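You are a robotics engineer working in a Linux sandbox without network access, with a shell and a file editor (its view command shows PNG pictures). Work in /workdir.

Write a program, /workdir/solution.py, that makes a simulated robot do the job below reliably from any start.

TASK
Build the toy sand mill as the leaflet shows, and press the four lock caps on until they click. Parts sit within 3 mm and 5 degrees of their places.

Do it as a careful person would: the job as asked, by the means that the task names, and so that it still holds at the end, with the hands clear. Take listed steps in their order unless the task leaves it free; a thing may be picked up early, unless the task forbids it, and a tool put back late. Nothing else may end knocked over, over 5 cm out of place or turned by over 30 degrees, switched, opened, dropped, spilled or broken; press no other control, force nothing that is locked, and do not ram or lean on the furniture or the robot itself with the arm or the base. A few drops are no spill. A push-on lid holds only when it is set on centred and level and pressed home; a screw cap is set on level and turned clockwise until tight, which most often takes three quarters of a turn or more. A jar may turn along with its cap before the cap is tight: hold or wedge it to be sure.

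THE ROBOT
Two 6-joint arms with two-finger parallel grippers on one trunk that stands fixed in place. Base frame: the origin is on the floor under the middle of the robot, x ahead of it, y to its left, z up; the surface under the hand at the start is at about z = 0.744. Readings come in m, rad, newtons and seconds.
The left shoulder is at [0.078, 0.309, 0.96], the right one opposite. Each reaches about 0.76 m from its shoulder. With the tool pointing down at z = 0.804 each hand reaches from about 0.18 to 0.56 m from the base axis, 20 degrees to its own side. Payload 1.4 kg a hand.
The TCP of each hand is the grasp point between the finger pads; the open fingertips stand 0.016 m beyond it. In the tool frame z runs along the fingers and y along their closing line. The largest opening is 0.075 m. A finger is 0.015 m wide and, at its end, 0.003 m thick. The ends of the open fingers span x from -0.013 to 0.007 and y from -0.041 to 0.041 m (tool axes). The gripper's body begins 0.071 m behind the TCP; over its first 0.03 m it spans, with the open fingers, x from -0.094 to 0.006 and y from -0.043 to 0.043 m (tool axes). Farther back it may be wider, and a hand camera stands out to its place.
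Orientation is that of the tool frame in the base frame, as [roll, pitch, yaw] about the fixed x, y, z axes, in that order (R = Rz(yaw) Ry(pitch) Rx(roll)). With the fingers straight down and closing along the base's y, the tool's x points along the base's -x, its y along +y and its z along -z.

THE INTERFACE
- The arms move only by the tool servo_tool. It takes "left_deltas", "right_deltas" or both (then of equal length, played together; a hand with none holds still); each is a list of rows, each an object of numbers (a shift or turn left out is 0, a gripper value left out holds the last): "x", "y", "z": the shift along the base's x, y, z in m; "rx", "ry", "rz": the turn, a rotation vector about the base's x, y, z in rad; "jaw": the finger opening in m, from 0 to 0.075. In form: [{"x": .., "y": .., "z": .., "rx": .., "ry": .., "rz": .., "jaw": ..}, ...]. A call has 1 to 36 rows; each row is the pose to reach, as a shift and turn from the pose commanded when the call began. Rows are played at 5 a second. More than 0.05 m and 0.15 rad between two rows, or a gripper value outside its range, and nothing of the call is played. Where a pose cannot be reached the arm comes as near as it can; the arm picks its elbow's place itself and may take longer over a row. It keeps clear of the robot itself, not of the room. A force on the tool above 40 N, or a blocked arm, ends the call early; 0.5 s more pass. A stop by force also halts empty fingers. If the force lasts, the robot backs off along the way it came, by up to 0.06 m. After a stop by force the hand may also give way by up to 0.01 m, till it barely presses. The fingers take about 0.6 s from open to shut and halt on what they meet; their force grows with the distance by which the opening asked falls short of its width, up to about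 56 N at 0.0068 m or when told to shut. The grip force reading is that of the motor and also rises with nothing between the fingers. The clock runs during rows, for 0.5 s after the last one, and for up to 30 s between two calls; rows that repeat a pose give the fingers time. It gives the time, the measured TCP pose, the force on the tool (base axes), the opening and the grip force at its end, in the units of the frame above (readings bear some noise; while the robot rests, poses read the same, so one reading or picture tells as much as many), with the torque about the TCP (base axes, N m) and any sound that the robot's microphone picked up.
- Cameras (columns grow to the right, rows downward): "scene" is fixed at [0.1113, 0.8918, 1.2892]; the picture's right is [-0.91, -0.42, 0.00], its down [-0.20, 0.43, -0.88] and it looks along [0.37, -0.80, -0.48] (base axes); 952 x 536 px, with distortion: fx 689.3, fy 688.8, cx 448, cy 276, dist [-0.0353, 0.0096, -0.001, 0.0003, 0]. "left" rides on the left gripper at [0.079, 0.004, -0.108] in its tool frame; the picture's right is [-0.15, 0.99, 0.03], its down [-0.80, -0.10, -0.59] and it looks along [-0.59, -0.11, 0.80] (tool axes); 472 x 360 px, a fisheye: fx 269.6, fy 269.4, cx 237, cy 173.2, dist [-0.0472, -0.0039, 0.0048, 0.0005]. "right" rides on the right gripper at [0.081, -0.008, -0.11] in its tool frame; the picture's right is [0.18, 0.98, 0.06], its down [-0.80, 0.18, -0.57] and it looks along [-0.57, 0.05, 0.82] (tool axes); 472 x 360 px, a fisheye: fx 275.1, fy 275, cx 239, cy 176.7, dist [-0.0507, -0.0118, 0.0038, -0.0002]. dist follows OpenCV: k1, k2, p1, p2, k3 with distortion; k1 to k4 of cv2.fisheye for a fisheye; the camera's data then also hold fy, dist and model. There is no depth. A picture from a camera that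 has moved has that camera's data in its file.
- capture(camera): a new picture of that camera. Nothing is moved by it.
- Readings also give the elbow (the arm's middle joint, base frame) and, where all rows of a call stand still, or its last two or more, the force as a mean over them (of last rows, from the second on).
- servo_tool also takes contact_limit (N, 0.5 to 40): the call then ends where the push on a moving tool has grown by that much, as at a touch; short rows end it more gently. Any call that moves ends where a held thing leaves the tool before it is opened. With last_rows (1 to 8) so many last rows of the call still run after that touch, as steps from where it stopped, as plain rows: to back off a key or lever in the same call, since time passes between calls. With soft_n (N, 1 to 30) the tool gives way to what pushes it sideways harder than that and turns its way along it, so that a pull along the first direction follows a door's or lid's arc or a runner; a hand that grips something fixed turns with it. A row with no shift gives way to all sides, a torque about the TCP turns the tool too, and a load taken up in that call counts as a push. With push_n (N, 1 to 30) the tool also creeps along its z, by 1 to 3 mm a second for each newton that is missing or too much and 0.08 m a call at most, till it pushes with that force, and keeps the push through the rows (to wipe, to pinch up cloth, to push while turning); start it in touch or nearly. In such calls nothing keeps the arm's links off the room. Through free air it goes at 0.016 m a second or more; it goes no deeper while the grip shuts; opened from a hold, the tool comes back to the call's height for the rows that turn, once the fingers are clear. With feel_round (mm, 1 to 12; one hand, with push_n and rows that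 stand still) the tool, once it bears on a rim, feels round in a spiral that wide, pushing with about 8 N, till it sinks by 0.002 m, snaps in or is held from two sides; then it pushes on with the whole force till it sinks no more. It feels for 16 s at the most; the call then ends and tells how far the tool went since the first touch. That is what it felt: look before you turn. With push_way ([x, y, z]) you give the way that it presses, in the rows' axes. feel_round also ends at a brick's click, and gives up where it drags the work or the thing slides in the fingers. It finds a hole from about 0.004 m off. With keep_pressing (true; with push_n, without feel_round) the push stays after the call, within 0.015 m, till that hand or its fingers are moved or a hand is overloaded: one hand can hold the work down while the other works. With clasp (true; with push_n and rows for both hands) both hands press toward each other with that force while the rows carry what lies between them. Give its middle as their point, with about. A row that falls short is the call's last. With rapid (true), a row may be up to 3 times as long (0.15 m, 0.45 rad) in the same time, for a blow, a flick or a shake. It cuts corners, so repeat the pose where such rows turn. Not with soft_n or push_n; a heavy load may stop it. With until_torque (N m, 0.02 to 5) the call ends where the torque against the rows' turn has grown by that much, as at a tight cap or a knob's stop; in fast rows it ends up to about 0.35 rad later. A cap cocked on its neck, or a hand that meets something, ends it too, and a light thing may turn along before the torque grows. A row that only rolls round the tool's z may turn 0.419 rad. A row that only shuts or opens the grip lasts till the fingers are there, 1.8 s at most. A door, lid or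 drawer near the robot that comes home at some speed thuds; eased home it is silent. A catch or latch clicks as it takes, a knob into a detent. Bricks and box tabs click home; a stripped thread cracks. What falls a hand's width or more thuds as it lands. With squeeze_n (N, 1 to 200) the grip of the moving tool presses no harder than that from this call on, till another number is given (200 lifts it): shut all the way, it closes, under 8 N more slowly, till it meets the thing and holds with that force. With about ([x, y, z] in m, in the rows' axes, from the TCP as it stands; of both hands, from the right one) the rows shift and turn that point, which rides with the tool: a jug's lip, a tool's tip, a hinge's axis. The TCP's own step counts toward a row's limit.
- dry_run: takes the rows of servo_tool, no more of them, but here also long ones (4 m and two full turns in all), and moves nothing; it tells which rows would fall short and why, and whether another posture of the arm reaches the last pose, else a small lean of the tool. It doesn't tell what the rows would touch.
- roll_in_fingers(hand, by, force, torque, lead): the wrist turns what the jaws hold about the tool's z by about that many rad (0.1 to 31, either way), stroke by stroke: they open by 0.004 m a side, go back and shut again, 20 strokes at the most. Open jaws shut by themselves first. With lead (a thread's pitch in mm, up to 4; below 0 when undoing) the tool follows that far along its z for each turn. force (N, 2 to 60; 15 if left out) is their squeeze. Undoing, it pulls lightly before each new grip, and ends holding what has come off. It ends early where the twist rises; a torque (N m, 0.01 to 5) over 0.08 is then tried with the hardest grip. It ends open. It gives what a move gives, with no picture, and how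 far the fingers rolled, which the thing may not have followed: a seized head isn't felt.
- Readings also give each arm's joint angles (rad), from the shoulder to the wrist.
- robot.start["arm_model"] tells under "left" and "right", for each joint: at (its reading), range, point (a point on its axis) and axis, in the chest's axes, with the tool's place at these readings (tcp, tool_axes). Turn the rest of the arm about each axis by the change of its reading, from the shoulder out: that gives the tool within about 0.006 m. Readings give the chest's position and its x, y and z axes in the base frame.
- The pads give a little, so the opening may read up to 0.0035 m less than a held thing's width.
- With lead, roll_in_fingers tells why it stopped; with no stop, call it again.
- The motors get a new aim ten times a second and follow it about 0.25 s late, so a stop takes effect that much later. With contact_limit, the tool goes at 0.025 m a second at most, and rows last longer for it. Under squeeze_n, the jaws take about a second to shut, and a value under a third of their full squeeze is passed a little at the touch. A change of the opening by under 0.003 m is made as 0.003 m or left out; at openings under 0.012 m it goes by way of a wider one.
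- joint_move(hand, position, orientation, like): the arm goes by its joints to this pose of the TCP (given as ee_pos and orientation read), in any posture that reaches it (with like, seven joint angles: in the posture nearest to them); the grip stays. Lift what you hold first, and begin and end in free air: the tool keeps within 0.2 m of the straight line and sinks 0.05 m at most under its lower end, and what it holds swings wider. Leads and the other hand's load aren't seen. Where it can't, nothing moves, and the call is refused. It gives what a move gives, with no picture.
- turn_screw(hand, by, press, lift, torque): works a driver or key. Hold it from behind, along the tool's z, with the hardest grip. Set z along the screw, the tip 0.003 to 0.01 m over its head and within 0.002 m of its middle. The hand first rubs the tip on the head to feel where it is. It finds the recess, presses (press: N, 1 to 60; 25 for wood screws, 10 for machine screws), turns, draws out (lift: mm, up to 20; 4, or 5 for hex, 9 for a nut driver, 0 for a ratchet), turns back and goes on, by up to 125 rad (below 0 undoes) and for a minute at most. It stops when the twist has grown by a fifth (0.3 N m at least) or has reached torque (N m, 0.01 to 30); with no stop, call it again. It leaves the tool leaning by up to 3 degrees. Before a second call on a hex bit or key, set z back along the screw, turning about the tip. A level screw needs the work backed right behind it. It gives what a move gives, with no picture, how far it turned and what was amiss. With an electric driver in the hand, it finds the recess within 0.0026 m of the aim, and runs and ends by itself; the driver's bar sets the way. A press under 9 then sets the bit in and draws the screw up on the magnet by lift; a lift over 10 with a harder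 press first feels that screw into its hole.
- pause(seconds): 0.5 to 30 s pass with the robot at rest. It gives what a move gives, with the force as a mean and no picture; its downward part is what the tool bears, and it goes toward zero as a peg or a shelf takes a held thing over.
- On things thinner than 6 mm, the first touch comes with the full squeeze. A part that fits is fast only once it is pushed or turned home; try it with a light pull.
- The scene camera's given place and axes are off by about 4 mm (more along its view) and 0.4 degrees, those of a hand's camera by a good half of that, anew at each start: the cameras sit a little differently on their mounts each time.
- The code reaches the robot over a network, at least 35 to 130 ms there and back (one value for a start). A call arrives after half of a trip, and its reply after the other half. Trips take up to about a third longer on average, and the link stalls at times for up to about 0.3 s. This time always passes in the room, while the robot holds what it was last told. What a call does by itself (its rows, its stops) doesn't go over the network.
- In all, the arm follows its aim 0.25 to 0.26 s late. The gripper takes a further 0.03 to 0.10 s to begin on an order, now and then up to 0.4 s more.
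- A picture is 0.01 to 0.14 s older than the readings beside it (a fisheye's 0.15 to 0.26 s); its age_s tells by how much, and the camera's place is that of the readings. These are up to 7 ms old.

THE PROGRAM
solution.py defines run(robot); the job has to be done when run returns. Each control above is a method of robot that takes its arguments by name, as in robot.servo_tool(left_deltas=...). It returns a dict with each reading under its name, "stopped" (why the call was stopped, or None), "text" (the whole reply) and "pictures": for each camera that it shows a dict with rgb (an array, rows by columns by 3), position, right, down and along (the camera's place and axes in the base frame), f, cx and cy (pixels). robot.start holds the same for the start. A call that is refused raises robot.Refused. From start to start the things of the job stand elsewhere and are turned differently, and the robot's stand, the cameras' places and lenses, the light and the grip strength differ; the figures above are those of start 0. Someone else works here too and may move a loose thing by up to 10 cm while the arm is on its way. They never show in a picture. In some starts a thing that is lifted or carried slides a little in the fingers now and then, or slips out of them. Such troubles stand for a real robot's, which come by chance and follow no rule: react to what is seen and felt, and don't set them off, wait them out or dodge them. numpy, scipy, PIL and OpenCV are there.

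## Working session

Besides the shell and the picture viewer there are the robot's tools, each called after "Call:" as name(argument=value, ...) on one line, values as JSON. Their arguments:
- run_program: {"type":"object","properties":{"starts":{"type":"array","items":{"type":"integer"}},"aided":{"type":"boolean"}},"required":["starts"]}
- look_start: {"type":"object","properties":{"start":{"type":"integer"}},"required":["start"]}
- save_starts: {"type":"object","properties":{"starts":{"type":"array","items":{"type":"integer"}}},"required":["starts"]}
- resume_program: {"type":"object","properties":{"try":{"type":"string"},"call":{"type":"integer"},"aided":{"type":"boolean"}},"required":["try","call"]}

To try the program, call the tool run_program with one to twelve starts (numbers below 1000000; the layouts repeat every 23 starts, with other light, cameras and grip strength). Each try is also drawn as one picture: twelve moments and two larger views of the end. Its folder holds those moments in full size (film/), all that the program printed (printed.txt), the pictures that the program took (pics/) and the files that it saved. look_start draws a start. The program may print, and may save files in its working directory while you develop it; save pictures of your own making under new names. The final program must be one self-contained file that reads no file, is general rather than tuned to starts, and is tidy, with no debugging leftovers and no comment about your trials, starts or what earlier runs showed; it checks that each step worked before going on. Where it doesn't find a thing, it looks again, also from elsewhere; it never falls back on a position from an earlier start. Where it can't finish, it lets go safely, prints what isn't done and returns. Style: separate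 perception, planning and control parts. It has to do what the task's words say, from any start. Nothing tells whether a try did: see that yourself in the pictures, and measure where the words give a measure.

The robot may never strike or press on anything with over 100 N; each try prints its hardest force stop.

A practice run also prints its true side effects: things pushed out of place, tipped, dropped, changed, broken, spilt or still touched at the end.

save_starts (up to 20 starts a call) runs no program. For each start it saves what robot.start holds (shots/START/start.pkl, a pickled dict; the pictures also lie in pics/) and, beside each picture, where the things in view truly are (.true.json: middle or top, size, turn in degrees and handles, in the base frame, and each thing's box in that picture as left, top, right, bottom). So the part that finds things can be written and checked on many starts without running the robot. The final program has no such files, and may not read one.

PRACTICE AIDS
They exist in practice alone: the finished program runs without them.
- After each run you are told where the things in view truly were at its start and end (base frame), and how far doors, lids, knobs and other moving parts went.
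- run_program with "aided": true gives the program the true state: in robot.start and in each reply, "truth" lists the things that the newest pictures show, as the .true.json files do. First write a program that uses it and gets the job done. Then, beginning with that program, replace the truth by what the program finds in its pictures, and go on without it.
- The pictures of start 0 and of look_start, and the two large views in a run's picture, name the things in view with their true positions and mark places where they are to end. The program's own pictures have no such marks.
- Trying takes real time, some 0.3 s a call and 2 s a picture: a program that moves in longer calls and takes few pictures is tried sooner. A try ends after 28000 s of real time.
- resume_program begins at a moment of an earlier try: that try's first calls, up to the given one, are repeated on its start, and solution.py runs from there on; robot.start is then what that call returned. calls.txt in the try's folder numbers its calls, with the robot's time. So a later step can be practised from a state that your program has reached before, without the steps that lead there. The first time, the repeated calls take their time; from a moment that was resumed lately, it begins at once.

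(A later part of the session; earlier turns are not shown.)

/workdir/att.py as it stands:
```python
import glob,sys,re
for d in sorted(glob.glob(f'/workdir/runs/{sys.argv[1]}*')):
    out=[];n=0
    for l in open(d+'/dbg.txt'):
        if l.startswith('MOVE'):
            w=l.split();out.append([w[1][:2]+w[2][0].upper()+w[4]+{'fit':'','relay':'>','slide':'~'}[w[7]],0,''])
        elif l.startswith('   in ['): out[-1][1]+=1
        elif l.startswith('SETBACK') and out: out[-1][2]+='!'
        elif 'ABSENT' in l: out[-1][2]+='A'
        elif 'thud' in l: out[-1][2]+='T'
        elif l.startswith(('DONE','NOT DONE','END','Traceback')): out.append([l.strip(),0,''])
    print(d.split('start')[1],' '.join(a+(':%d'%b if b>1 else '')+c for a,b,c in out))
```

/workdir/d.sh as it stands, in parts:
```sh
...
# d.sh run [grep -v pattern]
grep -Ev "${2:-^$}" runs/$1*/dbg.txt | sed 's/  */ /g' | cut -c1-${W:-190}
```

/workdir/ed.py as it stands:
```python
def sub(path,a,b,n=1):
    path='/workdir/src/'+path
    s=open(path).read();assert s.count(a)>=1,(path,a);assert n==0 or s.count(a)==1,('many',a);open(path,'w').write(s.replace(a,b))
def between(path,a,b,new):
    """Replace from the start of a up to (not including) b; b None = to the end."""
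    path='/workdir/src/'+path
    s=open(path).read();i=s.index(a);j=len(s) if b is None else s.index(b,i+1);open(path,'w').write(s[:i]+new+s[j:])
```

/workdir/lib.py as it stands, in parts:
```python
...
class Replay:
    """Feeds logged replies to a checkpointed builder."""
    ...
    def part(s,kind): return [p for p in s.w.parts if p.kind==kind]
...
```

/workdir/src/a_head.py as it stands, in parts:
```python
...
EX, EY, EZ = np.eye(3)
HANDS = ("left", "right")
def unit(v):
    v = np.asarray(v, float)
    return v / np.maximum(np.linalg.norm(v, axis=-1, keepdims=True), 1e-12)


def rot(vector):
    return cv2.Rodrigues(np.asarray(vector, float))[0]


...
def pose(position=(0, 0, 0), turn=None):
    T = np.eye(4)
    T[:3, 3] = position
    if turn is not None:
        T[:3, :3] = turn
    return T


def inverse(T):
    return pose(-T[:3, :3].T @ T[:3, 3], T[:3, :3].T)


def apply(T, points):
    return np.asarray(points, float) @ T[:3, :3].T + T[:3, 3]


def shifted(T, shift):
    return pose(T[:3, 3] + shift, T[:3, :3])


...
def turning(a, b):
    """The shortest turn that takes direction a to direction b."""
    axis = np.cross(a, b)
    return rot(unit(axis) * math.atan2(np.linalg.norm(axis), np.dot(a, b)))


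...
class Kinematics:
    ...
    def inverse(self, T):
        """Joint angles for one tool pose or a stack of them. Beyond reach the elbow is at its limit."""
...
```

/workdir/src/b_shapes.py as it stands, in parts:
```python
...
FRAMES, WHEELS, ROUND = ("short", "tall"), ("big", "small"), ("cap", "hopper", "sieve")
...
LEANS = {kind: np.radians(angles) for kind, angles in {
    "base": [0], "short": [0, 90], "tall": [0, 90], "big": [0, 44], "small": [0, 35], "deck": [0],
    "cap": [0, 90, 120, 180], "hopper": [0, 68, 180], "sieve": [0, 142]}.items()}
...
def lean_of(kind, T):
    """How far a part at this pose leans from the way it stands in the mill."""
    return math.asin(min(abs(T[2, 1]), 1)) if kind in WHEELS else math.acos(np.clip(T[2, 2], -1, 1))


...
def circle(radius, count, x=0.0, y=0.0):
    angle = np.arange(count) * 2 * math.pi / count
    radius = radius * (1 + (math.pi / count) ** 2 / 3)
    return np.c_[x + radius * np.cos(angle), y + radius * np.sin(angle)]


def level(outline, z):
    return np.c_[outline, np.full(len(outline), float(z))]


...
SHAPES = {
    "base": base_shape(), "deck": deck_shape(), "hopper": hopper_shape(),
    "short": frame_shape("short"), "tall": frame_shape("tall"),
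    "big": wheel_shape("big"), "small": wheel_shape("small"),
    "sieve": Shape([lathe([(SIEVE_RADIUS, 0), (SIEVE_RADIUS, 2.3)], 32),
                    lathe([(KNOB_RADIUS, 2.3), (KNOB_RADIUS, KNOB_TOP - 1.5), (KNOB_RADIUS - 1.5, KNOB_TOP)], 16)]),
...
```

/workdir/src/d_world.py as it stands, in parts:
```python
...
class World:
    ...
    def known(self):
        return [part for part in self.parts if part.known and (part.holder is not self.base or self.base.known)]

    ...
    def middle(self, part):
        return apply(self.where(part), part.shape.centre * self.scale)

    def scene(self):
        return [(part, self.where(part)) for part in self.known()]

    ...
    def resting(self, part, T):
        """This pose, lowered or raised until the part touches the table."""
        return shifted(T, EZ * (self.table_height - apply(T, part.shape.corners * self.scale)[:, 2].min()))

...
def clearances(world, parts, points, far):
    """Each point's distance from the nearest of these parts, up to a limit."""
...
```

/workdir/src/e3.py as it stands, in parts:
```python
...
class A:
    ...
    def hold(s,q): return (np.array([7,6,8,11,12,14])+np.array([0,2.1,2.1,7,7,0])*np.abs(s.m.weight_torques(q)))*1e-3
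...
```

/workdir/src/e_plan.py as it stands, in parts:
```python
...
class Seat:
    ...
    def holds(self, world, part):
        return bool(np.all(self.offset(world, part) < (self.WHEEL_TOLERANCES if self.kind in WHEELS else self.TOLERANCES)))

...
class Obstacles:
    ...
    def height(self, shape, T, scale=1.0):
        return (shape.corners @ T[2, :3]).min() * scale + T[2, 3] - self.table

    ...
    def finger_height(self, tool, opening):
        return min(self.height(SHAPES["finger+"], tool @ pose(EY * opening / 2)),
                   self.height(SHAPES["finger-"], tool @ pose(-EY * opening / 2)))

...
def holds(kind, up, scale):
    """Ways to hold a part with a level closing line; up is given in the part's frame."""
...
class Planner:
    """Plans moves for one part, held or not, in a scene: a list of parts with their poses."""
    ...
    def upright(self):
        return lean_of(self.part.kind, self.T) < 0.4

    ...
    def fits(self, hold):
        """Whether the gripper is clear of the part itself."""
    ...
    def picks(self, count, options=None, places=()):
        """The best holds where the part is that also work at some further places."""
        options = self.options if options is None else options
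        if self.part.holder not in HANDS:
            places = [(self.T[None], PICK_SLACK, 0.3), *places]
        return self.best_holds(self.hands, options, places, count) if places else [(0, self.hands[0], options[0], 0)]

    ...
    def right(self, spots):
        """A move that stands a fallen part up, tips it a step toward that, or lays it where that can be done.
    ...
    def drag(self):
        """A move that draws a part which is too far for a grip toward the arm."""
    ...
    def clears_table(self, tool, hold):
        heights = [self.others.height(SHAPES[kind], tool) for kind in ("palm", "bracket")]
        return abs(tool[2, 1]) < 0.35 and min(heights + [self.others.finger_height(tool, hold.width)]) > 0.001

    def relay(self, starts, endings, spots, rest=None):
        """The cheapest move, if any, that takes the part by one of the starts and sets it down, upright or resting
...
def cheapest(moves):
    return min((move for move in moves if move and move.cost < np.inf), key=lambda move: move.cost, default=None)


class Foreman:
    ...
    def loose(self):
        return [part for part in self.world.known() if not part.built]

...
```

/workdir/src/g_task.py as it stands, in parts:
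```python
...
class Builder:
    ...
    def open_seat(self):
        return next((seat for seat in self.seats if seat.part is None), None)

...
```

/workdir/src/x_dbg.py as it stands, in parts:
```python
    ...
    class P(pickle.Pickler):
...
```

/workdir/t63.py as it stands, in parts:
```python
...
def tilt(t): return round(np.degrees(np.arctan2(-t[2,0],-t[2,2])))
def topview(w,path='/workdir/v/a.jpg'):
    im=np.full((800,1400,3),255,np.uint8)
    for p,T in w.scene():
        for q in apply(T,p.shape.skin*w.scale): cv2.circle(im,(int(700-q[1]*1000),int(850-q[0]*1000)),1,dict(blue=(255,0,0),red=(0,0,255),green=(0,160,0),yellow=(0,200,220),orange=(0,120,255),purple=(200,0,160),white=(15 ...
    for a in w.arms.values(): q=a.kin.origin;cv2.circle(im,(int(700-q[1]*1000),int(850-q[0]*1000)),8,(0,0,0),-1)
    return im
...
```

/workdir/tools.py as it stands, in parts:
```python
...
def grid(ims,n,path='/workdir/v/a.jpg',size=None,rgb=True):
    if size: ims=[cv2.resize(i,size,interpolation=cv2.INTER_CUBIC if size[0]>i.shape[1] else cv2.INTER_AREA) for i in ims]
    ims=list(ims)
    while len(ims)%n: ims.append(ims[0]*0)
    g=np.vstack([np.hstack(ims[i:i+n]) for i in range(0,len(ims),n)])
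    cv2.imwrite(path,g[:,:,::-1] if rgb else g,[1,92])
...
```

```bash
cd /workdir && cp bak/solution_017.py solution.py; python3 att.py 018; for s in 0 4; do echo == $s; grep -E "^MOVE|SETBACK|examined|looking" runs/018_start$s/dbg.txt | sed 's/  */ /g' | cut -c1-170 | tail -n 42 | head -n 26; done
```

```text
0 shL20 shL20 biR38! biR30T!! taL20 taL20 smL10:2 deR38T!! deL30 caL30 caL30 caL38 caR38!! caR38 hoL20T!! hoL-22>!!!!!!!!! NOT DONE ['sand hopper', 'hopper sieve'] [] END wall 1317 cpu 239
1 shL30 shL30!! shL20 biR45> biR20 taL20T!! taR64> taR20!! taR20!! taR20:2 taL20 smL38> smR20 deR30 caR30 caR20 caR38 caR20 hoR51 siR30:2 DONE [] [] END wall 1186 cpu 104
2 shL10 shL38!! shL45>!! shL0~ shL30>! shL20> shR50>!! shR45> shL30 biL20! biL20!! biR45>! biL30:2 taL20 taL30 smL30:2 deR20> deL30! deL30 caL20 caL30 caL38 caR45 hoL30 siL30 DONE [] [] END wall 1514 cpu 164
3 shL20 shL20 biR30:3 taL20 taL20 smR20>T!! smL20 deR30 caL20 caL30T!! caR30>! caR20> caR-12>! caL45>T!! caL38> caL30 caL20! caL20! caL20! caL20! caL38:3 caR30 hoL20! hoL20:2 siL20:2 DONE [] [] END wall 1698 cpu 159
4 shL20 shL10 biL10 taL20 taL20 smL20T!! smL20 deL38 caL30 caL30 caL20T!! caL20> caL-22> caL20 caR20>!! caL20> caL20> caL20> caL20> caL20> caL20> caL20> caL20> caL20> caL20> caL20>!!!!!!!!! NOT DONE ['lock cap', 'sand hopper', 'hopper sieve'] [] END wall 1795 cpu 334
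7 shL10 shL20!! taL20>! shL-22> shL20 biL20T!! biL45>T!! biL38>! biL10 taL30>!! taL30> taL-22> taL20 taL20 smL20 deL20 caL20 caL20 caL10 caL38 hoL20 siL30 DONE [] [] END wall 1225 cpu 145
== 0
 examined hopper True [590.4 286.8 774.8] lean 69 [([0.589, 0.289, 0.771], 68)]
SETBACK no way is seen to fit a sand hopper
 looking for hopper [590.4 286.8 774.8] 0.13
 examined hopper True [590.8 286.5 774.7] lean 68 [([0.589, 0.289, 0.771], 68)]
 looking for hopper [590.8 286.5 774.7] 0.09796326926651908
 examined hopper True [590.8 286.5 774.7] lean 69 [([0.589, 0.289, 0.771], 68)]
SETBACK no way is seen to fit a sand hopper
 looking for hopper [590.8 286.5 774.7] 0.13
 examined hopper True [590.6 286.4 774.5] lean 69 [([0.589, 0.289, 0.771], 68)]
 looking for hopper [590.6 286.4 774.5] 0.09796326926651908
 examined hopper True [590.9 286.3 774.7] lean 69 [([0.589, 0.289, 0.771], 68)]
SETBACK no way is seen to fit a sand hopper
 looking for hopper [590.9 286.3 774.7] 0.13
 examined hopper True [590.7 286.3 774.8] lean 69 [([0.589, 0.289, 0.771], 68)]
 looking for hopper [590.7 286.3 774.8] 0.09796326926651908
 examined hopper True [590.6 286.5 775. ] lean 69 [([0.589, 0.289, 0.771], 68)]
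SETBACK no way is seen to fit a sand hopper
 looking for hopper [590.6 286.5 775. ] 0.13
 examined hopper True [590.9 286.3 774.9] lean 68 [([0.589, 0.289, 0.771], 68)]
 looking for hopper [590.9 286.3 774.9] 0.09796326926651908
 examined hopper True [591.3 286. 774.6] lean 68 [([0.589, 0.289, 0.771], 68)]
SETBACK no way is seen to fit a sand hopper
 looking for hopper [591.3 286. 774.7] 0.13
 examined hopper True [590.9 286.3 775.1] lean 68 [([0.589, 0.289, 0.771], 68)]
 looking for hopper [590.9 286.3 775.1] 0.09796326926651908
 examined hopper True [591. 286.2 775.1] lean 68 [([0.589, 0.289, 0.771], 68)]
== 4
 examined cap True [470.8 71.8 758. ] lean 180 [([0.476, 0.065, 0.758], 180)]
SETBACK no way is seen to fit a lock cap
 looking for cap [470.8 71.8 758. ] 0.13
 examined cap True [470.9 71.7 758. ] lean 180 [([0.476, 0.065, 0.758], 180)]
 looking for cap [470.9 71.7 758. ] 0.05546771478209884
 examined cap True [470.8 71.8 758.1] lean 180 [([0.476, 0.065, 0.758], 180)]
SETBACK no way is seen to fit a lock cap
 looking for cap [470.8 71.8 758.1] 0.13
 examined cap True [470.9 71.8 758. ] lean 180 [([0.476, 0.065, 0.758], 180)]
 looking for cap [470.9 71.8 758. ] 0.05546771478209884
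 examined cap True [470.9 71.8 758.1] lean 180 [([0.476, 0.065, 0.758], 180)]
SETBACK no way is seen to fit a lock cap
 looking for cap [470.9 71.8 758.1] 0.13
 examined cap True [470.8 71.8 758.1] lean 180 [([0.476, 0.065, 0.758], 180)]
 looking for cap [470.8 71.8 758.1] 0.05546771478209884
 examined cap True [470.8 71.8 758.2] lean 180 [([0.476, 0.065, 0.758], 180)]
SETBACK no way is seen to fit a lock cap
 looking for cap [470.8 71.8 758.2] 0.13
 examined cap True [470.8 71.8 758.2] lean 180 [([0.476, 0.065, 0.758], 180)]
 looking for cap [470.8 71.8 758.2] 0.05546771478209884
 examined cap True [470.9 71.8 758.1] lean 180 [([0.476, 0.065, 0.758], 180)]
SETBACK no way is seen to fit a lock cap
 looking for cap [470.9 71.9 758.1] 0.13
 examined cap True [470.8 71.9 758.2] lean 180 [([0.476, 0.065, 0.758], 180)]
 looking for cap [470.8 71.9 758.2] 0.05546771478209884
 examined cap True [470.8 71.9 758.3] lean 180 [([0.476, 0.065, 0.758], 180)]
```

```bash
cd /workdir && f(){ grep -E "^MOVE|SETBACK|examined" runs/018_start$1/dbg.txt | sed 's/  */ /g; s/wall.*//' | cut -c1-150; }; f 0 | grep -A8 "MOVE hopper" | head -n 12; echo; f 4 | awk '/MOVE cap/{k++} k>=3' | head -n 34; sed -n 266,325p src/e_plan.py
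```

```text
MOVE hopper left tilt 20 width 2 fit cost 0.0 [349.3 344.6 747.4] -> [447.1 112.1 903.5] call 402 
SETBACK FORCED DROP [440.1 274.5 973.4]
SETBACK forced drop
 examined hopper True [390.5 400.7 773.7] lean 180 [([0.389, 0.404, 0.771], 180)]
 examined hopper True [390.9 400.9 773.6] lean 180 [([0.389, 0.404, 0.771], 180)]
MOVE hopper left tilt -22 width 37 relay cost 10.7 [391.1 400.9 799.7] -> [564. 281.4 787.7] call 431 
 examined hopper True [590.4 286.8 774.6] lean 68 [([0.589, 0.289, 0.771], 68)]
 examined hopper True [590.4 286.8 774.8] lean 69 [([0.589, 0.289, 0.771], 68)]
SETBACK no way is seen to fit a sand hopper
 examined hopper True [590.8 286.5 774.7] lean 68 [([0.589, 0.289, 0.771], 68)]
 examined hopper True [590.8 286.5 774.7] lean 69 [([0.589, 0.289, 0.771], 68)]
SETBACK no way is seen to fit a sand hopper

MOVE cap left tilt 20 width 18 fit cost 0.9 [353.5 181. 749.2] -> [495.4 190.9 902.8] call 296 
SETBACK FORCED DROP [397. 168.3 867.5]
SETBACK forced drop
 examined cap True [390. 164. 757.6] lean 90 [([0.395, 0.159, 0.759], 90)]
 examined cap True [390. 164.1 757.5] lean 90 [([0.395, 0.159, 0.759], 90)]
MOVE cap left tilt 20 width 18 relay cost 2.9 [382.7 162.2 757.5] -> [349.4 137.5 758.2] call 324 
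 examined cap True [352.2 131.3 757.5] lean 90 [([0.357, 0.125, 0.759], 90)]
 examined cap True [352.2 131.3 757.5] lean 90 [([0.357, 0.125, 0.759], 90)]
MOVE cap left tilt -22 width 18 relay cost 4.8 [351.6 138.8 757.5] -> [466.9 399.2 756.1] call 352 
 examined cap True [465.2 398.3 756.8] lean 0 [([0.47, 0.395, 0.758], 0)]
 examined cap True [465.2 398.3 756.8] lean 0 [([0.47, 0.395, 0.758], 0)]
MOVE cap left tilt 20 width 18 fit cost 1.1 [465.2 398.3 749.3] -> [495.2 191.3 902.8] call 378 
MOVE cap right tilt 20 width 18 relay cost 3.1 [ 428.6 -264.3 749.2] -> [350. 100. 749.3] call 404 
SETBACK FORCED DROP [416.2 -7.3 823.1]
SETBACK forced drop
 examined cap True [451.1 -40. 757.3] lean 180 [([0.457, -0.046, 0.758], 180)]
 examined cap True [451.5 -40.1 757.1] lean 180 [([0.457, -0.046, 0.758], 180)]
MOVE cap left tilt 20 width 18 relay cost 2.2 [451.5 -40.1 764.6] -> [470. 70. 764.3] call 434 
 examined cap True [471.2 68.2 757. ] lean 180 [([0.477, 0.063, 0.758], 180)]
 examined cap True [471.4 68.3 757. ] lean 180 [([0.477, 0.063, 0.758], 180)]
MOVE cap left tilt 20 width 18 relay cost 2.2 [471.4 68.3 764.5] -> [470. 70. 764.3] call 462 
 examined cap True [470.3 69.9 757.2] lean 180 []
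 examined cap True [470.4 70. 757.1] lean 180 []
MOVE cap left tilt 20 width 18 relay cost 2.2 [470.4 70. 764.6] -> [470. 70. 764.4] call 489 
 examined cap True [469.9 70.9 757.3] lean 180 [([0.475, 0.065, 0.758], 180)]
 examined cap True [469.9 71. 757.4] lean 180 [([0.475, 0.065, 0.758], 180)]
MOVE cap left tilt 20 width 18 relay cost 2.2 [469.9 71. 764.9] -> [470. 70. 764.5] call 516 
 examined cap True [470. 71.6 757.4] lean 180 [([0.476, 0.066, 0.758], 180)]
 examined cap True [470.1 71.7 757.5] lean 180 [([0.476, 0.066, 0.758], 180)]
MOVE cap left tilt 20 width 18 relay cost 2.2 [470.1 71.7 765. ] -> [470. 70. 764.6] call 543 
 examined cap True [471.2 70.4 757.5] lean 180 []
 examined cap True [471.4 70.4 757.5] lean 180 []
MOVE cap left tilt 20 width 18 relay cost 2.2 [471.4 70.4 765. ] -> [470. 70. 764.7] call 569 
 examined cap True [472.4 69.9 757.5] lean 180 []
                 R @ rot(EZ * side * math.pi / 2))
        found.append(Hold(T, 0.0, 15 * tilt + 2 * (10 - overlap), up, T))
    return found


class Planner:
    """Plans moves for one part, held or not, in a scene: a list of parts with their poses."""

    RELAY_COST, DRAG = 2.0, 0.05
    RIGHTING = {"cap": (0, 12, 25, 90), "hopper": (0, 12, 95), "sieve": (0, 40, 60)}

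    def __init__(self, world, part, scene):
        self.world, self.part, self.T = world, part, world.where(part)
        self.others = Obstacles(world, [(other, T) for other, T in scene if other is not part])
        self.own = Obstacles(world, [(part, np.eye(4))])
        self.rooms, self.fitting = {}, {}
        if part.holder in HANDS:
            T = inverse(part.node.guess().T)
            hold = Hold(T, world.postures[part.holder].gap + PAD_GIVE, 0.0, EZ, T)
            self.hands, self.options, self.fitting[T.tobytes()] = [part.holder], [hold], True
        else:
            self.hands, self.options = HANDS, holds(part.kind, self.T[2, :3], world.scale)

    @property
    def upright(self):
        return lean_of(self.part.kind, self.T) < 0.4

    @property
    def astray(self):
        return not self.upright or apart(self.T, self.world.resting(self.part, self.T)) > 0.005

    def effort(self, hand, tools, weight=1.0):
        """The cost of reaching a stack of tool poses from above. It grows near limits, with odd tilts, near earlier
        mishaps, and as the arm stretches, which makes fine moves unsure."""
        arm = self.world.arms[hand]
        q = arm.true_joints(tools)
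        slack = np.minimum(arm.slack(tools), arm.slack(pose(0.025 * weight * EZ) @ tools) + 0.02)
        tilt = np.degrees(np.arctan2(-tools[..., 2, 0], -tools[..., 2, 2]))
        cost = (np.maximum(0.35 - slack, 0) / 0.2) ** 2 + weight * ((tilt - 20) / 22) ** 2 + 0.1 * q[..., 5] ** 2
        cost += 0.5 * q[..., 4] ** 2 + 2 * np.maximum(q[..., 2] - 2.3, 0) + 0.4 * np.maximum(1.3 - q[..., 2], 0)
        cost += (0.2 + weight) * (np.maximum(1.05 - q[..., 2], 0) / 0.3) ** 2 + 5 * np.maximum(0.7 - q[..., 2], 0)
        for T in self.part.mishaps[hand]:
            cost += 1.5 * np.exp(-(np.square(tools - T) / np.square([0.5, 0.5, 0.5, 0.08])).sum((-1, -2)))
        return np.where(slack > 0.06, cost, np.inf)

    def fits(self, hold):
        """Whether the gripper is clear of the part itself."""
        key = hold.seated.tobytes()
        if key not in self.fitting:
            fingers = not hold.width or all(self.own.finger_room(hold.seated, hold.opening(gap)) > room
                                            for gap, room in ((0.005, 0.0002), (0.011, 0.0014)))
            self.fitting[key] = fingers and self.own.distance(SHAPES["palm"], hold.seated) > 0.002
        return self.fitting[key]

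    def squeeze(self, hand, hold, place, slack):
        """The cost of how narrow it is around the arm with this hold on the part at this pose."""
        tool, opening = place @ hold.T, hold.opening(slack)
        if not self.fits(hold) or self.others.finger_height(tool, opening) < 0.001:
            return np.inf
        key = (hand, slack, (tool.round(4) + 0.0).tobytes())
```

```bash
cd /workdir && cat t63.py t65.py t66.py; ls runs/018_start0/ck | sort -n | tail -n 22 | tr '\n' ' '; grep -n "LEANS" -A3 src/b_shapes.py | head -30
```

```text
from lib import *
np.set_printoptions(precision=1,suppress=True)
def tilt(t): return round(np.degrees(np.arctan2(-t[2,0],-t[2,2])))
def topview(w,path='/workdir/v/a.jpg'):
    im=np.full((800,1400,3),255,np.uint8)
    for p,T in w.scene():
        for q in apply(T,p.shape.skin*w.scale): cv2.circle(im,(int(700-q[1]*1000),int(850-q[0]*1000)),1,dict(blue=(255,0,0),red=(0,0,255),green=(0,160,0),yellow=(0,200,220),orange=(0,120,255),purple=(200,0,160),white=(150,150,150))[PAINT[p.kind]],-1)
    for a in w.arms.values(): q=a.kin.origin;cv2.circle(im,(int(700-q[1]*1000),int(850-q[0]*1000)),8,(0,0,0),-1)
    return im
if __name__=='__main__':
  ims=[]
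  for a in sys.argv[1:]:
    run,c=a.split(':');R=Replay(run,int(c));b=R.b;w=R.w;seat=b.open_seat();t0=time.time()
    for p in w.parts: p.known=True
    m=b.foreman.next_move(seat,False)
    print(a,seat.kind,m and (m.part.kind,m.action,m.hand,round(m.cost,1),tilt(w.where(m.part)@m.hold.T),w.where(m.part)[:3,3]*1000,m.goal[:3,3]*1000,'lean',round(np.degrees(lean_of(m.part.kind,m.goal)))),'%.0fs'%(time.time()-t0))
    for p in b.foreman.loose():
        if p.kind==seat.kind:
            for name,sc in (('all',w.scene()),('mill',[x for x in w.scene() if x[0].built]),('none',[])):
                P=Planner(w,p,sc);print('  ',name,w.middle(p)*1000,w.where(p)[:3,2],[(round(c,1),h[0],tilt(P.T@ho.T),round(ho.width*1000)) for c,h,ho,_ in P.picks(3)],'drag',bool(P.drag()))
    ims.append(topview(w))
  grid(ims,2,size=(700,400),rgb=False)
"""Fallen parts at random places: how many moves until upright?"""
from t63 import *
rng=np.random.default_rng(int(sys.argv[1]))
CK={'short':25,'tall':100,'big':70,'small':150,'cap':281,'hopper':639,'sieve':639}
cks=sorted(int(os.path.basename(f)[:-4]) for f in glob.glob('runs/016_start3/ck/*.pkl'))
for spec in sys.argv[2:]:
    kind,lean=spec.split(':');R=Replay('016_start3',min(cks,key=lambda c:abs(c-CK[kind])));b=R.b;w=R.w;p=[p for p in b.foreman.loose() if p.kind==kind][0];out=[];t0=time.time()
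    for n in range(10):
        for _ in range(99):
            T=w.resting(p,pose([rng.uniform(.25,.62),rng.uniform(-.4,.55),0],rot(EZ*rng.uniform(0,7))@rot(EX*np.radians(float(lean)))))
            if clearances(w,[q for q in w.known() if q is not p],apply(T,p.shape.skin),.01).min()>.009: break
        w.lay(p,T);s=''
        for k in range(4):
            P=Planner(w,p,w.scene())
            if P.upright: break
            m=P.right(b.foreman.spots)
            if m is None: s+='X' if P.picks(1) else 'x';break
            l=lean_of(kind,m.goal);s+='%.0f(%d>%d w%.0f c%.0f)'%(np.degrees(l),tilt(P.T@m.hold.T),tilt(m.goal@m.hold.T),m.hold.width*1000,m.cost)
            G=m.goal
            if l<(1.1 if kind=='sieve' else .5): G=pose(G[:3,3])
            elif kind=='hopper' and abs(l-1.66)<.1: G=pose(G[:3,3],rot(unit(np.cross(G[:3,2],EZ))*np.radians(27))@G[:3,:3])
            w.lay(p,G)
        out.append(s)
    print(spec,'%.0fs'%(time.time()-t0),' | '.join(out),flush=True)
"""Fallen parts at random places near the mill: is there a way?"""
from t63 import *
rng=np.random.default_rng(int(sys.argv[2]));run=sys.argv[1];ims=[]
cks=sorted(int(os.path.basename(f)[:-4]) for f in glob.glob(f'runs/{run}/ck/*.pkl'))
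R=Replay(run,0);CK={}
for c in cks:
    b=sys.modules['lib'].load_checkpoint(f'runs/{run}/ck/{c}.pkl')
    if b.foreman and b.open_seat() and all(p.known and p.holder not in HANDS for p in b.world.parts): CK[b.open_seat().kind]=c
for spec in sys.argv[3:]:
    kind,lean=spec.split(':');out=[];t0=time.time();im=None
    for n in range(24):
        b=sys.modules['lib'].load_checkpoint(f'runs/{run}/ck/{CK[kind]}.pkl');w=b.world;p=[p for p in b.foreman.loose() if p.kind==kind][0]
        if im is None: p.known=False;im=topview(w)
        for _ in range(999):
            a=rng.uniform(0,7);r=rng.uniform(.05,.2)
            T=w.resting(p,pose(w.where(w.base)[:3,3]+[r*np.cos(a),r*np.sin(a),0],rot(EZ*rng.uniform(0,7))@rot(EX*np.radians(float(lean)))))
            if clearances(w,[w.base],apply(T,[p.shape.centre])*[1,1,0]+EZ*(w.table_height+.005),.01)[0]<0: T=shifted(T,EZ*.012)
            if clearances(w,[q for q in w.known() if q is not p],apply(T,p.shape.skin*w.scale),.01).min()>0: break
        w.discover(p,T);s=''
        for k in range(7):
            m=b.foreman.next_move(b.open_seat(),False)
            if m is None: s+='X' if Planner(w,p,w.scene()).picks(1) else 'x';break
            if m.action=='fit': s+='.';break
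            l=lean_of(m.part.kind,m.goal);s+='o' if m.part is not p else m.action[0]
            G=m.goal
            if l<(1.1 if m.part.kind=='sieve' else .5) and m.part.kind in ROUND: G=pose(G[:3,3])
            elif kind=='hopper' and abs(l-1.66)<.1: G=pose(G[:3,3],rot(unit(np.cross(G[:3,2],EZ))*np.radians(27))@G[:3,:3])
            w.lay(m.part,G)
        out.append(s);q=apply(T,p.shape.centre)
        if s[-1]!='.':
            for u in apply(T,p.shape.skin): cv2.circle(im,(int(700-u[1]*1000),int(850-u[0]*1000)),0,(0,0,0),-1)
        cv2.putText(im,s,(int(695-q[1]*1000),int(855-q[0]*1000)),0,.5,(0,0,0) if s[-1]=='.' else (255,0,255),1+(s[-1]!='.'))
    q=w.where(w.base)[:3,3];im=cv2.getRectSubPix(im,(500,500),(700-q[1]*1000,850-q[0]*1000));cv2.putText(im,spec,(5,20),0,.7,(0,0,0),2);ims.append(im)
    print(spec,'%.0fs'%(time.time()-t0),' '.join(out),flush=True)
grid(ims,3,rgb=False)
207.pkl 227.pkl 240.pkl 265.pkl 295.pkl 316.pkl 342.pkl 361.pkl 374.pkl 402.pkl 418.pkl 431.pkl 447.pkl 460.pkl 473.pkl 486.pkl 499.pkl 512.pkl 525.pkl 538.pkl 551.pkl 564.pkl 25:LEANS = {kind: np.radians(angles) for kind, angles in {
26-    "base": [0], "short": [0, 90], "tall": [0, 90], "big": [0, 44], "small": [0, 35], "deck": [0],
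27-    "cap": [0, 90, 120, 180], "hopper": [0, 68, 180], "sieve": [0, 142]}.items()}
28-CORNERS = [(1, 1), (1, -1), (-1, -1), (-1, 1)]
```

```bash
cd /workdir && cat > t69.py <<'E'
from t63 import *
run,c=sys.argv[1].split(':');R=Replay(run,int(c));b=R.b;w=R.w;seat=b.open_seat()
for p in w.parts: p.known=True
p=[p for p in b.foreman.loose() if p.kind==seat.kind and Planner(w,p,w.scene()).astray][0]
self=Planner(w,p,w.scene());spots=b.foreman.spots
kind, up = self.part.kind, self.T[2, :3]
natural = unit(up * [1, 0, 1]) if kind in WHEELS else EZ
axis = unit(np.cross(up + 0.01 * EY, natural));np.set_printoptions(precision=3);print(up,axis)
for lean in np.radians(self.RIGHTING.get(kind, (0,))):
    rest = shifted(self.resting(turning(natural, EZ) @ rot(axis * lean)), 0.003 * (kind == "cap") * EZ)
    u1 = [hold for hold in self.options if self.clears_table(rest @ hold.seated, hold)]
    usable=[h for h in u1 if self.fits(h)]
    pk=self.picks(8, usable) if usable else []
    print(round(np.degrees(lean)),len(self.options),len(u1),len(usable),[(round(c,1),h[0],tilt(self.T@ho.T),tilt(rest@ho.T),round(ho.width*1000)) for c,h,ho,_ in pk],bool(pk and self.relay(pk,None,spots,rest)))
print('any',[(round(c,1),h[0],tilt(self.T@ho.T),round(ho.width*1000)) for c,h,ho,_ in self.picks(4)])
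grid([topview(w)],1,rgb=False)
E
python3 t69.py 018_start4:462; python3 t69.py 018_start0:460
```

```text
[-0.  0. -1.] [ 1.     0.006 -0.   ]
0 456 0 0 [] False
12 456 0 0 [] False
25 456 0 0 [] False
90 456 16 16 [] False
any [(np.float64(0.0), 'l', 20, 18), (np.float64(0.0), 'l', 20, 18), (np.float64(0.0), 'l', 20, 18), (np.float64(0.0), 'l', 20, 18), (np.float64(0.2), 'r', 30, 18), (np.float64(0.2), 'r', 30, 18), (np.float64(0.2), 'r', 30, 18), (np.float64(0.2), 'r', 30, 18)]
[0.473 0.804 0.361] [ 0.865 -0.503  0.   ]
0 266 192 156 [] False
12 266 211 153 [] False
95 266 86 47 [] False
any []
```

View /workdir/v/a.jpg

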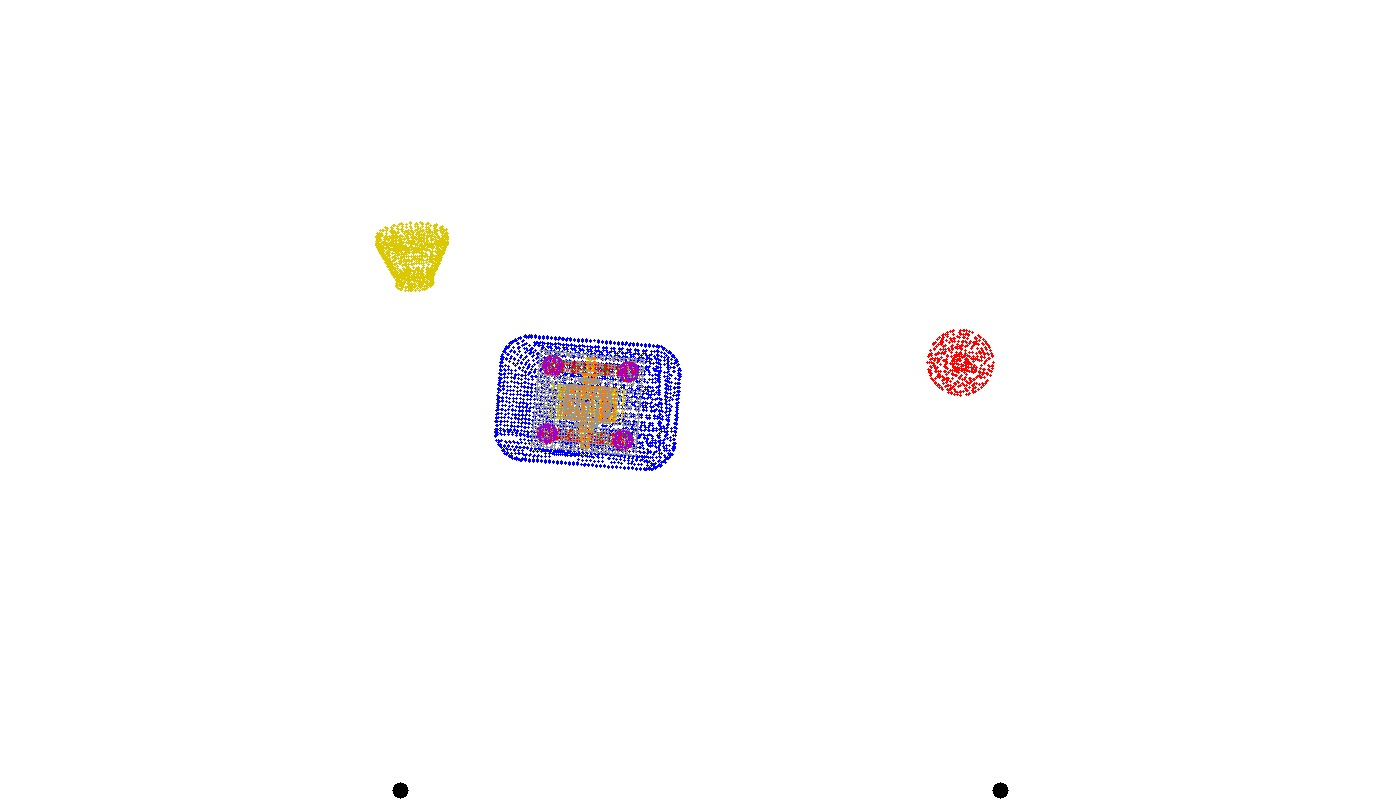

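```bash
cd /workdir && cat >> t69.py <<'E'
print(w.scale, (self.T[2,3]-w.table_height))
for h in self.options:
    if abs(h.T[:3,1]@axis-1)<.01: print(tilt(self.T@h.T),tilt(rest@h.T),'%.1f %.1f'%(1000*self.others.finger_height(self.T@h.T,h.width),1000*self.others.finger_height(rest@h.T,h.width)),[round(1000*self.others.height(SHAPES[k],self.T@h.T)) for k in('palm','bracket')])
E
python3 t69.py 018_start4:462 | tail -n 20; sed -n 1,30p src/b_shapes.py; grep -n "def symmetries" -A12 src/*.py | head -40
```

```text
0.9878382313018174 0.015266008873758397
-45 45 -12.5 3.6 [-10, 88]
-37 53 1.2 3.6 [6, 101]
-30 60 1.3 3.9 [20, 110]
-22 68 1.4 4.2 [35, 119]
-12 78 1.5 4.9 [53, 128]
0 90 1.7 6.1 [73, 123]
10 100 1.8 -5.5 [72, 105]
20 110 1.9 -16.8 [69, 84]
30 120 2.0 -27.2 [63, 60]
38 128 2.0 -34.7 [58, 40]
45 135 2.1 -40.5 [52, 21]
50 140 2.1 -44.2 [47, 8]
55 145 2.2 -47.5 [42, -5]
60 150 2.2 -50.3 [37, -19]
64 154 2.2 -52.2 [33, -29]
68 158 2.2 -53.8 [28, -40]
72 162 2.2 -55.0 [23, -50]
76 166 2.2 -56.0 [18, -60]
80 170 2.3 -56.6 [14, -69]


# ======================================================================================
# Shapes of the parts and of the robot (mm; the kit's true scale is measured at run time)
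# ======================================================================================

PIN_X, PIN_Y, PIN_RADIUS, PIN_HEIGHT = 38.27, 34.45, 4.88, 13.5
PLATE_HEIGHT, POST_RADIUS = 11.3, 9.27
POST_HEIGHT = {"short": 55.6, "tall": 83.7}
BAR_TOP = {"short": 37.0, "tall": 47.5}
PADDLE_RADIUS, DRUM_RADIUS = {"big": 36.1, "small": 26.6}, {"big": 29.55, "small": 20.5}
DRUM_HALF, AXLE_RADIUS = 16.15, 3.9
DECK_THICKNESS, DECK_SINK, COLLAR_RADIUS, COLLAR_TOP = 5.0, 1.3, 23.6, 21.0
HOPPER_RADIUS, HOPPER_WALL, HOPPER_HEIGHT, LEDGE_HEIGHT = 35.8, 2.0, 52.6, 46.2
SPOUT_RADIUS, SPOUT_HEIGHT = 18.5, 10.2
SIEVE_RADIUS, KNOB_RADIUS, KNOB_TOP, CAP_RADIUS, CAP_HEIGHT = 32.67, 7.8, 22.4, 9.08, 15.2
TIP_LENGTH, TIP_HALF = 16.5, 6.5
BEAM_FRONT, BEAM_HALF, BEAM_FOOT, BEAM_TOP = 160, 440, 780, 860
KIT = {"base": 1, "tall": 2, "short": 2, "hopper": 1, "sieve": 1, "big": 1, "small": 1, "deck": 1, "cap": 4}
NAMES = {"base": "mill base", "short": "short side frame", "tall": "tall side frame", "big": "big paddle wheel",
         "small": "small paddle wheel", "deck": "top deck", "cap": "lock cap", "hopper": "sand hopper",
         "sieve": "hopper sieve"}
FRAMES, WHEELS, ROUND = ("short", "tall"), ("big", "small"), ("cap", "hopper", "sieve")
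PINNED = FRAMES + ("deck", "cap")
LEANS = {kind: np.radians(angles) for kind, angles in {
    "base": [0], "short": [0, 90], "tall": [0, 90], "big": [0, 44], "small": [0, 35], "deck": [0],
    "cap": [0, 90, 120, 180], "hopper": [0, 68, 180], "sieve": [0, 142]}.items()}
CORNERS = [(1, 1), (1, -1), (-1, -1), (-1, 1)]
MM = 0.001

src/b_shapes.py:37:def symmetries(kind):
src/b_shapes.py-38-    count = 24 if kind in ROUND else 2
src/b_shapes.py-39-    return np.array([pose(turn=rot(EZ * 2 * math.pi * k / count)) for k in range(count)])
src/b_shapes.py-40-
src/b_shapes.py-41-
src/b_shapes.py-42-class Piece:
src/b_shapes.py-43-    """A convex solid, given by its corners."""
src/b_shapes.py-44-
src/b_shapes.py-45-    def __init__(self, corners, edged):
src/b_shapes.py-46-        self.corners = np.asarray(corners, float) * MM
src/b_shapes.py-47-        self.centre = (self.corners.min(0) + self.corners.max(0)) / 2
src/b_shapes.py-48-        self.radius = np.linalg.norm(self.corners - self.centre, axis=1).max()
src/b_shapes.py-49-        self.planes = np.unique(ConvexHull(self.corners).equations.round(7), axis=0)
```

```bash
cd /workdir && python3 - <<'E'
from ed import *
between('e_plan.py','    def right(self, spots):','    def drag(self):','''    def right(self, spots):
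        """A move that stands a fallen part up, tips it a step toward that, or lays it where that can be done."""
        now, moves = self.resting(self.T[:3, :3]), []
        for lean, rest, usable in self.tippings(now):
            starts = self.picks(8, usable)
            move = self.relay(starts, self.sequels(rest), spots, rest) if starts else None
            moves.append(move and move._replace(cost=move.cost + 2.4 * lean))
        lay = lambda endings: self.relay(self.picks(4), endings, spots, now)
        return cheapest(moves) or lay(self.sequels(now)) or lay(None)

    def tippings(self, T):
        """The leans that the part can be tipped to from this pose, each with its pose on the table and the holds
        that allow it. A cap is let go just above the table, which the fingertips would meet first."""
        kind, up = self.part.kind, T[2, :3]
        natural = unit(up * [1, 0, 1]) if kind in WHEELS else EZ
        axes = level(circle(1, 12), 0) if up @ natural < -0.99 else [np.cross(up, natural)]
        leans, options = np.radians(self.RIGHTING.get(kind, (0,))), holds(kind, up, self.world.scale)
        for axis, lean in itertools.product(axes, leans[leans < lean_of(kind, T) - 0.3]):
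            rest = shifted(self.resting(turning(natural, EZ) @ rot(unit(axis) * lean)), 0.003 * (kind == "cap") * EZ)
            yield lean, rest, [hold for hold in options if self.clears_table(rest @ hold.seated, hold) and self.fits(hold)]

    def sequels(self, rest):
        """Endings that tip the part further once it has settled from this pose; None if it settles upright."""
        kind, lean = self.part.kind, lean_of(self.part.kind, rest)
        stable = min(LEANS[kind], key=lambda other: abs(other - lean))
        if not stable:
            return None
        settled = self.resting(rot(unit(np.cross(EZ, rest[:3, 2])) * (stable - lean) * (kind in ROUND)) @ rest[:3, :3])
        onward = {id(hold): hold for _, goal, usable in self.tippings(settled) for hold in usable
                  if self.clears_table(settled @ hold.T, hold) and (goal @ hold.T)[2, 2] < -0.3}
        return [(hold.cost, hand, hold._replace(T=inverse(rest) @ settled @ hold.T), 0)
                for hold in onward.values() for hand in HANDS]

''')
E
grep -n "def unit" -A4 src/a_head.py; grep -n "def circle" -A5 src/*.py | head; (python3 t65.py 1 cap:180 cap:90 cap:120 sieve:142 big:44 > o1 2>&1 &);  python3 t65.py 1 hopper:180 hopper:68 short:90 tall:90; sleep 10; cat o1
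```

```text
21:def unit(v):
22-    v = np.asarray(v, float)
23-    return v / np.maximum(np.linalg.norm(v, axis=-1, keepdims=True), 1e-12)
24-
25-
src/b_shapes.py:97:def circle(radius, count, x=0.0, y=0.0):
src/b_shapes.py-98-    angle = np.arange(count) * 2 * math.pi / count
src/b_shapes.py-99-    radius = radius * (1 + (math.pi / count) ** 2 / 3)
src/b_shapes.py-100-    return np.c_[x + radius * np.cos(angle), y + radius * np.sin(angle)]
src/b_shapes.py-101-
src/b_shapes.py-102-
--
src/b_shapes_dev.py:22:def circle(radius, count, x=0.0, y=0.0):
src/b_shapes_dev.py-23-    angle = np.arange(count) * 2 * math.pi / count
src/b_shapes_dev.py-24-    radius = radius * (1 + (math.pi / count) ** 2 / 3)
hopper:180 107s 95(-30>55 w38 c10)12(9>64 w2 c4) | 95(55>-30 w38 c10)0(-3>64 w2 c4) | 95(-30>55 w38 c10)12(5>60 w2 c4) | 95(-22>63 w38 c10)0(-7>60 w2 c4) | 95(-22>63 w38 c10)0(-3>64 w2 c4) | 95(50>-35 w38 c10)0(-3>64 w2 c4) | 95(-22>63 w38 c10)0(-3>64 w2 c4) | 95(-22>63 w38 c10)0(-3>64 w2 c4) | 95(-30>55 w38 c10)0(-7>60 w2 c4) | 95(-30>55 w38 c10)12(5>60 w2 c4)
hopper:68 6s 12(46>-10 w2 c4) | 68(-12>-12 w38 c5)0(-4>64 w2 c4) | 12(45>-10 w2 c4) | 0(-7>60 w2 c4) | 0(-7>60 w2 c4) | 68(-12>-12 w38 c5)0(-7>60 w2 c4) | 12(8>64 w2 c6) | 0(55>-12 w2 c4) | 0(-12>55 w2 c4) | 0(-7>60 w2 c4)
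short:90 1s 0(50>-40 w19 c7) | x | x | X | 0(38>-52 w19 c8) | x | 0(45>-45 w19 c13) | X | 0(50>-40 w19 c8) | 0(50>-40 w19 c7)
tall:90 2s 0(45>-45 w19 c6) | 0(-22>68 w19 c7) | 0(-22>68 w19 c5) | 0(50>-40 w19 c6) | 0(-22>68 w19 c6) | 0(-22>68 w19 c7) | 90(20>20 w19 c6)0(-22>68 w19 c6) | 90(30>30 w19 c6)0(-22>68 w19 c6) | 90(50>50 w19 c13)0(-22>68 w19 c5) | 90(30>30 w19 c6)0(-22>68 w19 c6)
cap:180 27s 90(-37>53 w19 c11)25(-12>53 w19 c5) | 90(-37>53 w19 c13)25(-12>53 w19 c5) | 180(30>30 w19 c5)90(-37>53 w19 c11)25(-12>53 w19 c5) | 90(-37>53 w19 c10)25(-12>53 w19 c5) | 90(-37>53 w19 c10)25(-12>53 w19 c5) | 90(-37>53 w19 c11)25(30>-35 w19 c6) | 90(-37>53 w19 c11)25(30>-35 w19 c6) | 90(-37>53 w19 c12)25(-12>53 w19 c5) | 90(-37>53 w19 c12)25(-12>53 w19 c5) | 90(-37>53 w19 c11)25(-12>53 w19 c5)
cap:90 3s 25(38>-27 w19 c5) | 90(0>0 w19 c4)25(30>-35 w19 c5) | 25(50>-15 w19 c5) | 25(50>-15 w19 c5) | 90(10>10 w19 c3)25(30>-35 w19 c5) | 25(50>-15 w19 c5) | 12(-30>48 w19 c5) | 90(20>20 w16 c3)25(30>-35 w19 c5) | 25(30>-35 w19 c6) | 90(20>20 w19 c3)25(-12>53 w19 c5)
cap:120 4s 90(45>15 w19 c7)25(45>-20 w19 c5) | x | x | 90(38>8 w19 c6)25(45>-20 w19 c5) | 90(38>8 w19 c6)25(30>-35 w19 c5) | 90(-22>8 w19 c11)25(-12>53 w19 c5) | 90(30>0 w19 c7)25(38>-27 w19 c5) | 90(10>40 w19 c7)25(30>-35 w19 c6) | 90(0>30 w19 c7)25(38>-27 w19 c5) | 90(30>0 w19 c6)25(30>-35 w19 c5)
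sieve:142 2s 142(30>30 w67 c7)60(-30>52 w67 c8) | 60(-30>52 w67 c8) | 142(10>10 w67 c10)60(50>-32 w67 c9) | 142(30>30 w67 c7)60(-30>52 w67 c8) | 142(0>0 w67 c7)60(50>-32 w67 c8) | 142(20>20 w67 c7)60(-30>52 w67 c8) | 60(55>-27 w67 c8) | 60(-30>52 w67 c8) | 60(55>-27 w67 c8) | 60(55>-27 w67 c8)
big:44 1s 0(10>54 w8 c6) | 44(30>30 w8 c13)0(10>54 w8 c6) | 0(45>1 w8 c5) | 0(10>54 w8 c6) | 0(55>13 w8 c9) | 0(10>54 w8 c6) | 0(38>-6 w8 c6) | 0(10>54 w8 c7) | 0(50>6 w8 c6) | 0(30>-14 w8 c6)
```

```bash
cd /workdir && cat > t70.py <<'E'
from t63 import *
rng=np.random.default_rng(1)
R=Replay('016_start3',sorted(int(os.path.basename(f)[:-4]) for f in glob.glob('runs/016_start3/ck/*.pkl'))[1]);b=R.b;w=R.w;p=[p for p in b.foreman.loose() if p.kind=='short'][0];p.known=False;im=topview(w)
for s in b.foreman.spots:
    if s[2]>.06: cv2.circle(im,(int(700-s[1]*1000),int(850-s[0]*1000)),2,(0,200,0) if s[3]>.01 else (200,200,200),-1)
for n in range(40):
    for _ in range(99):
        T=w.resting(p,pose([rng.uniform(.25,.62),rng.uniform(-.4,.55),0],rot(EZ*rng.uniform(0,7))@rot(EX*np.radians(90))))
        if clearances(w,[q for q in w.known() if q is not p],apply(T,p.shape.skin),.01).min()>.009: break
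    w.lay(p,T);P=Planner(w,p,w.scene());m=P.right(b.foreman.spots)
    if m is None:
        s='X' if P.picks(1) else 'x';q=w.middle(p)
        for u in apply(T,p.shape.skin): cv2.circle(im,(int(700-u[1]*1000),int(850-u[0]*1000)),0,(0,0,0),-1)
        cv2.putText(im,s+str(n),(int(695-q[1]*1000),int(855-q[0]*1000)),0,.7,(255,0,255),2)
        print(n,s,[(round(c,1),h[0],tilt(P.T@ho.T),round(ho.width*1000)) for c,h,ho,_ in P.picks(4)],[(round(c,1),h[0],tilt(P.T@ho.T),round(ho.width*1000)) for c,h,ho,_ in Planner(w,p,[]).picks(2)],bool(P.drag()))
print([(tilt(P.T@h.T),round(h.width*1000),round(1000*P.others.finger_height(P.T@h.T,h.width),1),P.fits(h)) for h in P.options[:len(P.options)//2]])
grid([im],1,rgb=False)
E
python3 t70.py | sed 's/np.float64//g; s/np.True_/T/g; s/False/F/g'
```

```text
4 x [] [] True
7 x [] [((0.9), 'l', 20, 19), ((1.0), 'l', 10, 19)] True
8 x [] [] True
14 x [] [] True
15 x [] [] F
16 X [((0.7), 'r', 20, 19), ((0.7), 'r', 10, 19), ((0.8), 'r', 20, 19), ((0.8), 'r', 30, 19)] [((0.7), 'r', 20, 19), ((0.7), 'r', 10, 19)] True
18 x [] [] True
20 X [((0.8), 'r', 30, 19), ((1.1), 'r', 20, 19), ((3.8), 'r', 30, 10), ((5.3), 'r', 20, 10)] [((0.8), 'r', 30, 19), ((1.1), 'r', 20, 19)] F
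28 X [((0.7), 'r', 20, 19), ((0.7), 'r', 20, 19), ((0.7), 'r', 10, 19), ((0.7), 'r', 10, 19)] [((0.7), 'r', 20, 19), ((0.7), 'r', 20, 19)] True
29 X [((0.7), 'r', 20, 19), ((0.8), 'r', 30, 19), ((1.0), 'r', 10, 19), ((1.0), 'r', 30, 19)] [((0.7), 'r', 20, 19), ((0.8), 'r', 30, 19)] True
31 x [] [] F
36 x [] [((0.7), 'l', 30, 19), ((0.7), 'l', 30, 19)] F
[(-45, 19, (-11.5), F), (-37, 19, (2.2), F), (-30, 19, (2.3), F), (-22, 19, (2.4), F), (-12, 19, (2.5), F), (0, 19, (2.6), F), (10, 19, (2.8), F), (20, 19, (2.9), F), (30, 19, (2.9), True), (38, 19, (3.0), True), (45, 19, (3.1), True), (50, 19, (3.1), True), (55, 19, (3.1), True), (60, 19, (3.2), True), (64, 19, (3.2), True), (68, 19, (3.2), True), (72, 19, (3.2), True), (76, 19, (3.2), True), (80, 19, (3.2), True), (-45, 19, (-11.5), True), (-37, 19, (2.2), True), (-30, 19, (2.3), True), (-22, 19, (2.4), True), (-12, 19, (2.5), True), (0, 19, (2.6), True), (10, 19, (2.8), True), (20, 19, (2.9), True), (30, 19, (2.9), True), (38, 19, (3.0), F), (45, 19, (3.1), F), (50, 19, (3.1), F), (55, 19, (3.1), F), (60, 19, (3.2), F), (64, 19, (3.2), F), (68, 19, (3.2), F), (72, 19, (3.2), F), (76, 19, (3.2), F), (80, 19, (3.2), F), (-45, 10, (-10.0), F), (-37, 10, (3.7), F), (-30, 10, (3.8), F), (-22, 10, (3.9), F), (-12, 10, (4.0), F), (0, 10, (4.1), F), (10, 10, (4.3), F), (20, 10, (4.4), F), (30, 10, (4.4), F), (38, 10, (4.5), F), (45, 10, (4.6), F), (50, 10, (4.6), F), (55, 10, (4.6), F), (60, 10, (4.7), True), (64, 10, (4.7), True), (68, 10, (4.7), True), (72, 10, (4.7), True), (76, 10, (4.7), True), (80, 10, (4.7), True), (-45, 10, (-10.0), F), (-37, 10, (3.7), F), (-30, 10, (3.8), F), (-22, 10, (3.9), F), (-12, 10, (4.0), True), (0, 10, (4.1), True), (10, 10, (4.3), True), (20, 10, (4.4), True), (30, 10, (4.4), True), (38, 10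, (4.5), F), (45, 10, (4.6), F), (50, 10, (4.6), F), (55, 10, (4.6), F), (60, 10, (4.7), F), (64, 10, (4.7), F), (68, 10, (4.7), F), (72, 10, (4.7), F), (76, 10, (4.7), F), (80, 10, (4.7), F)]
```

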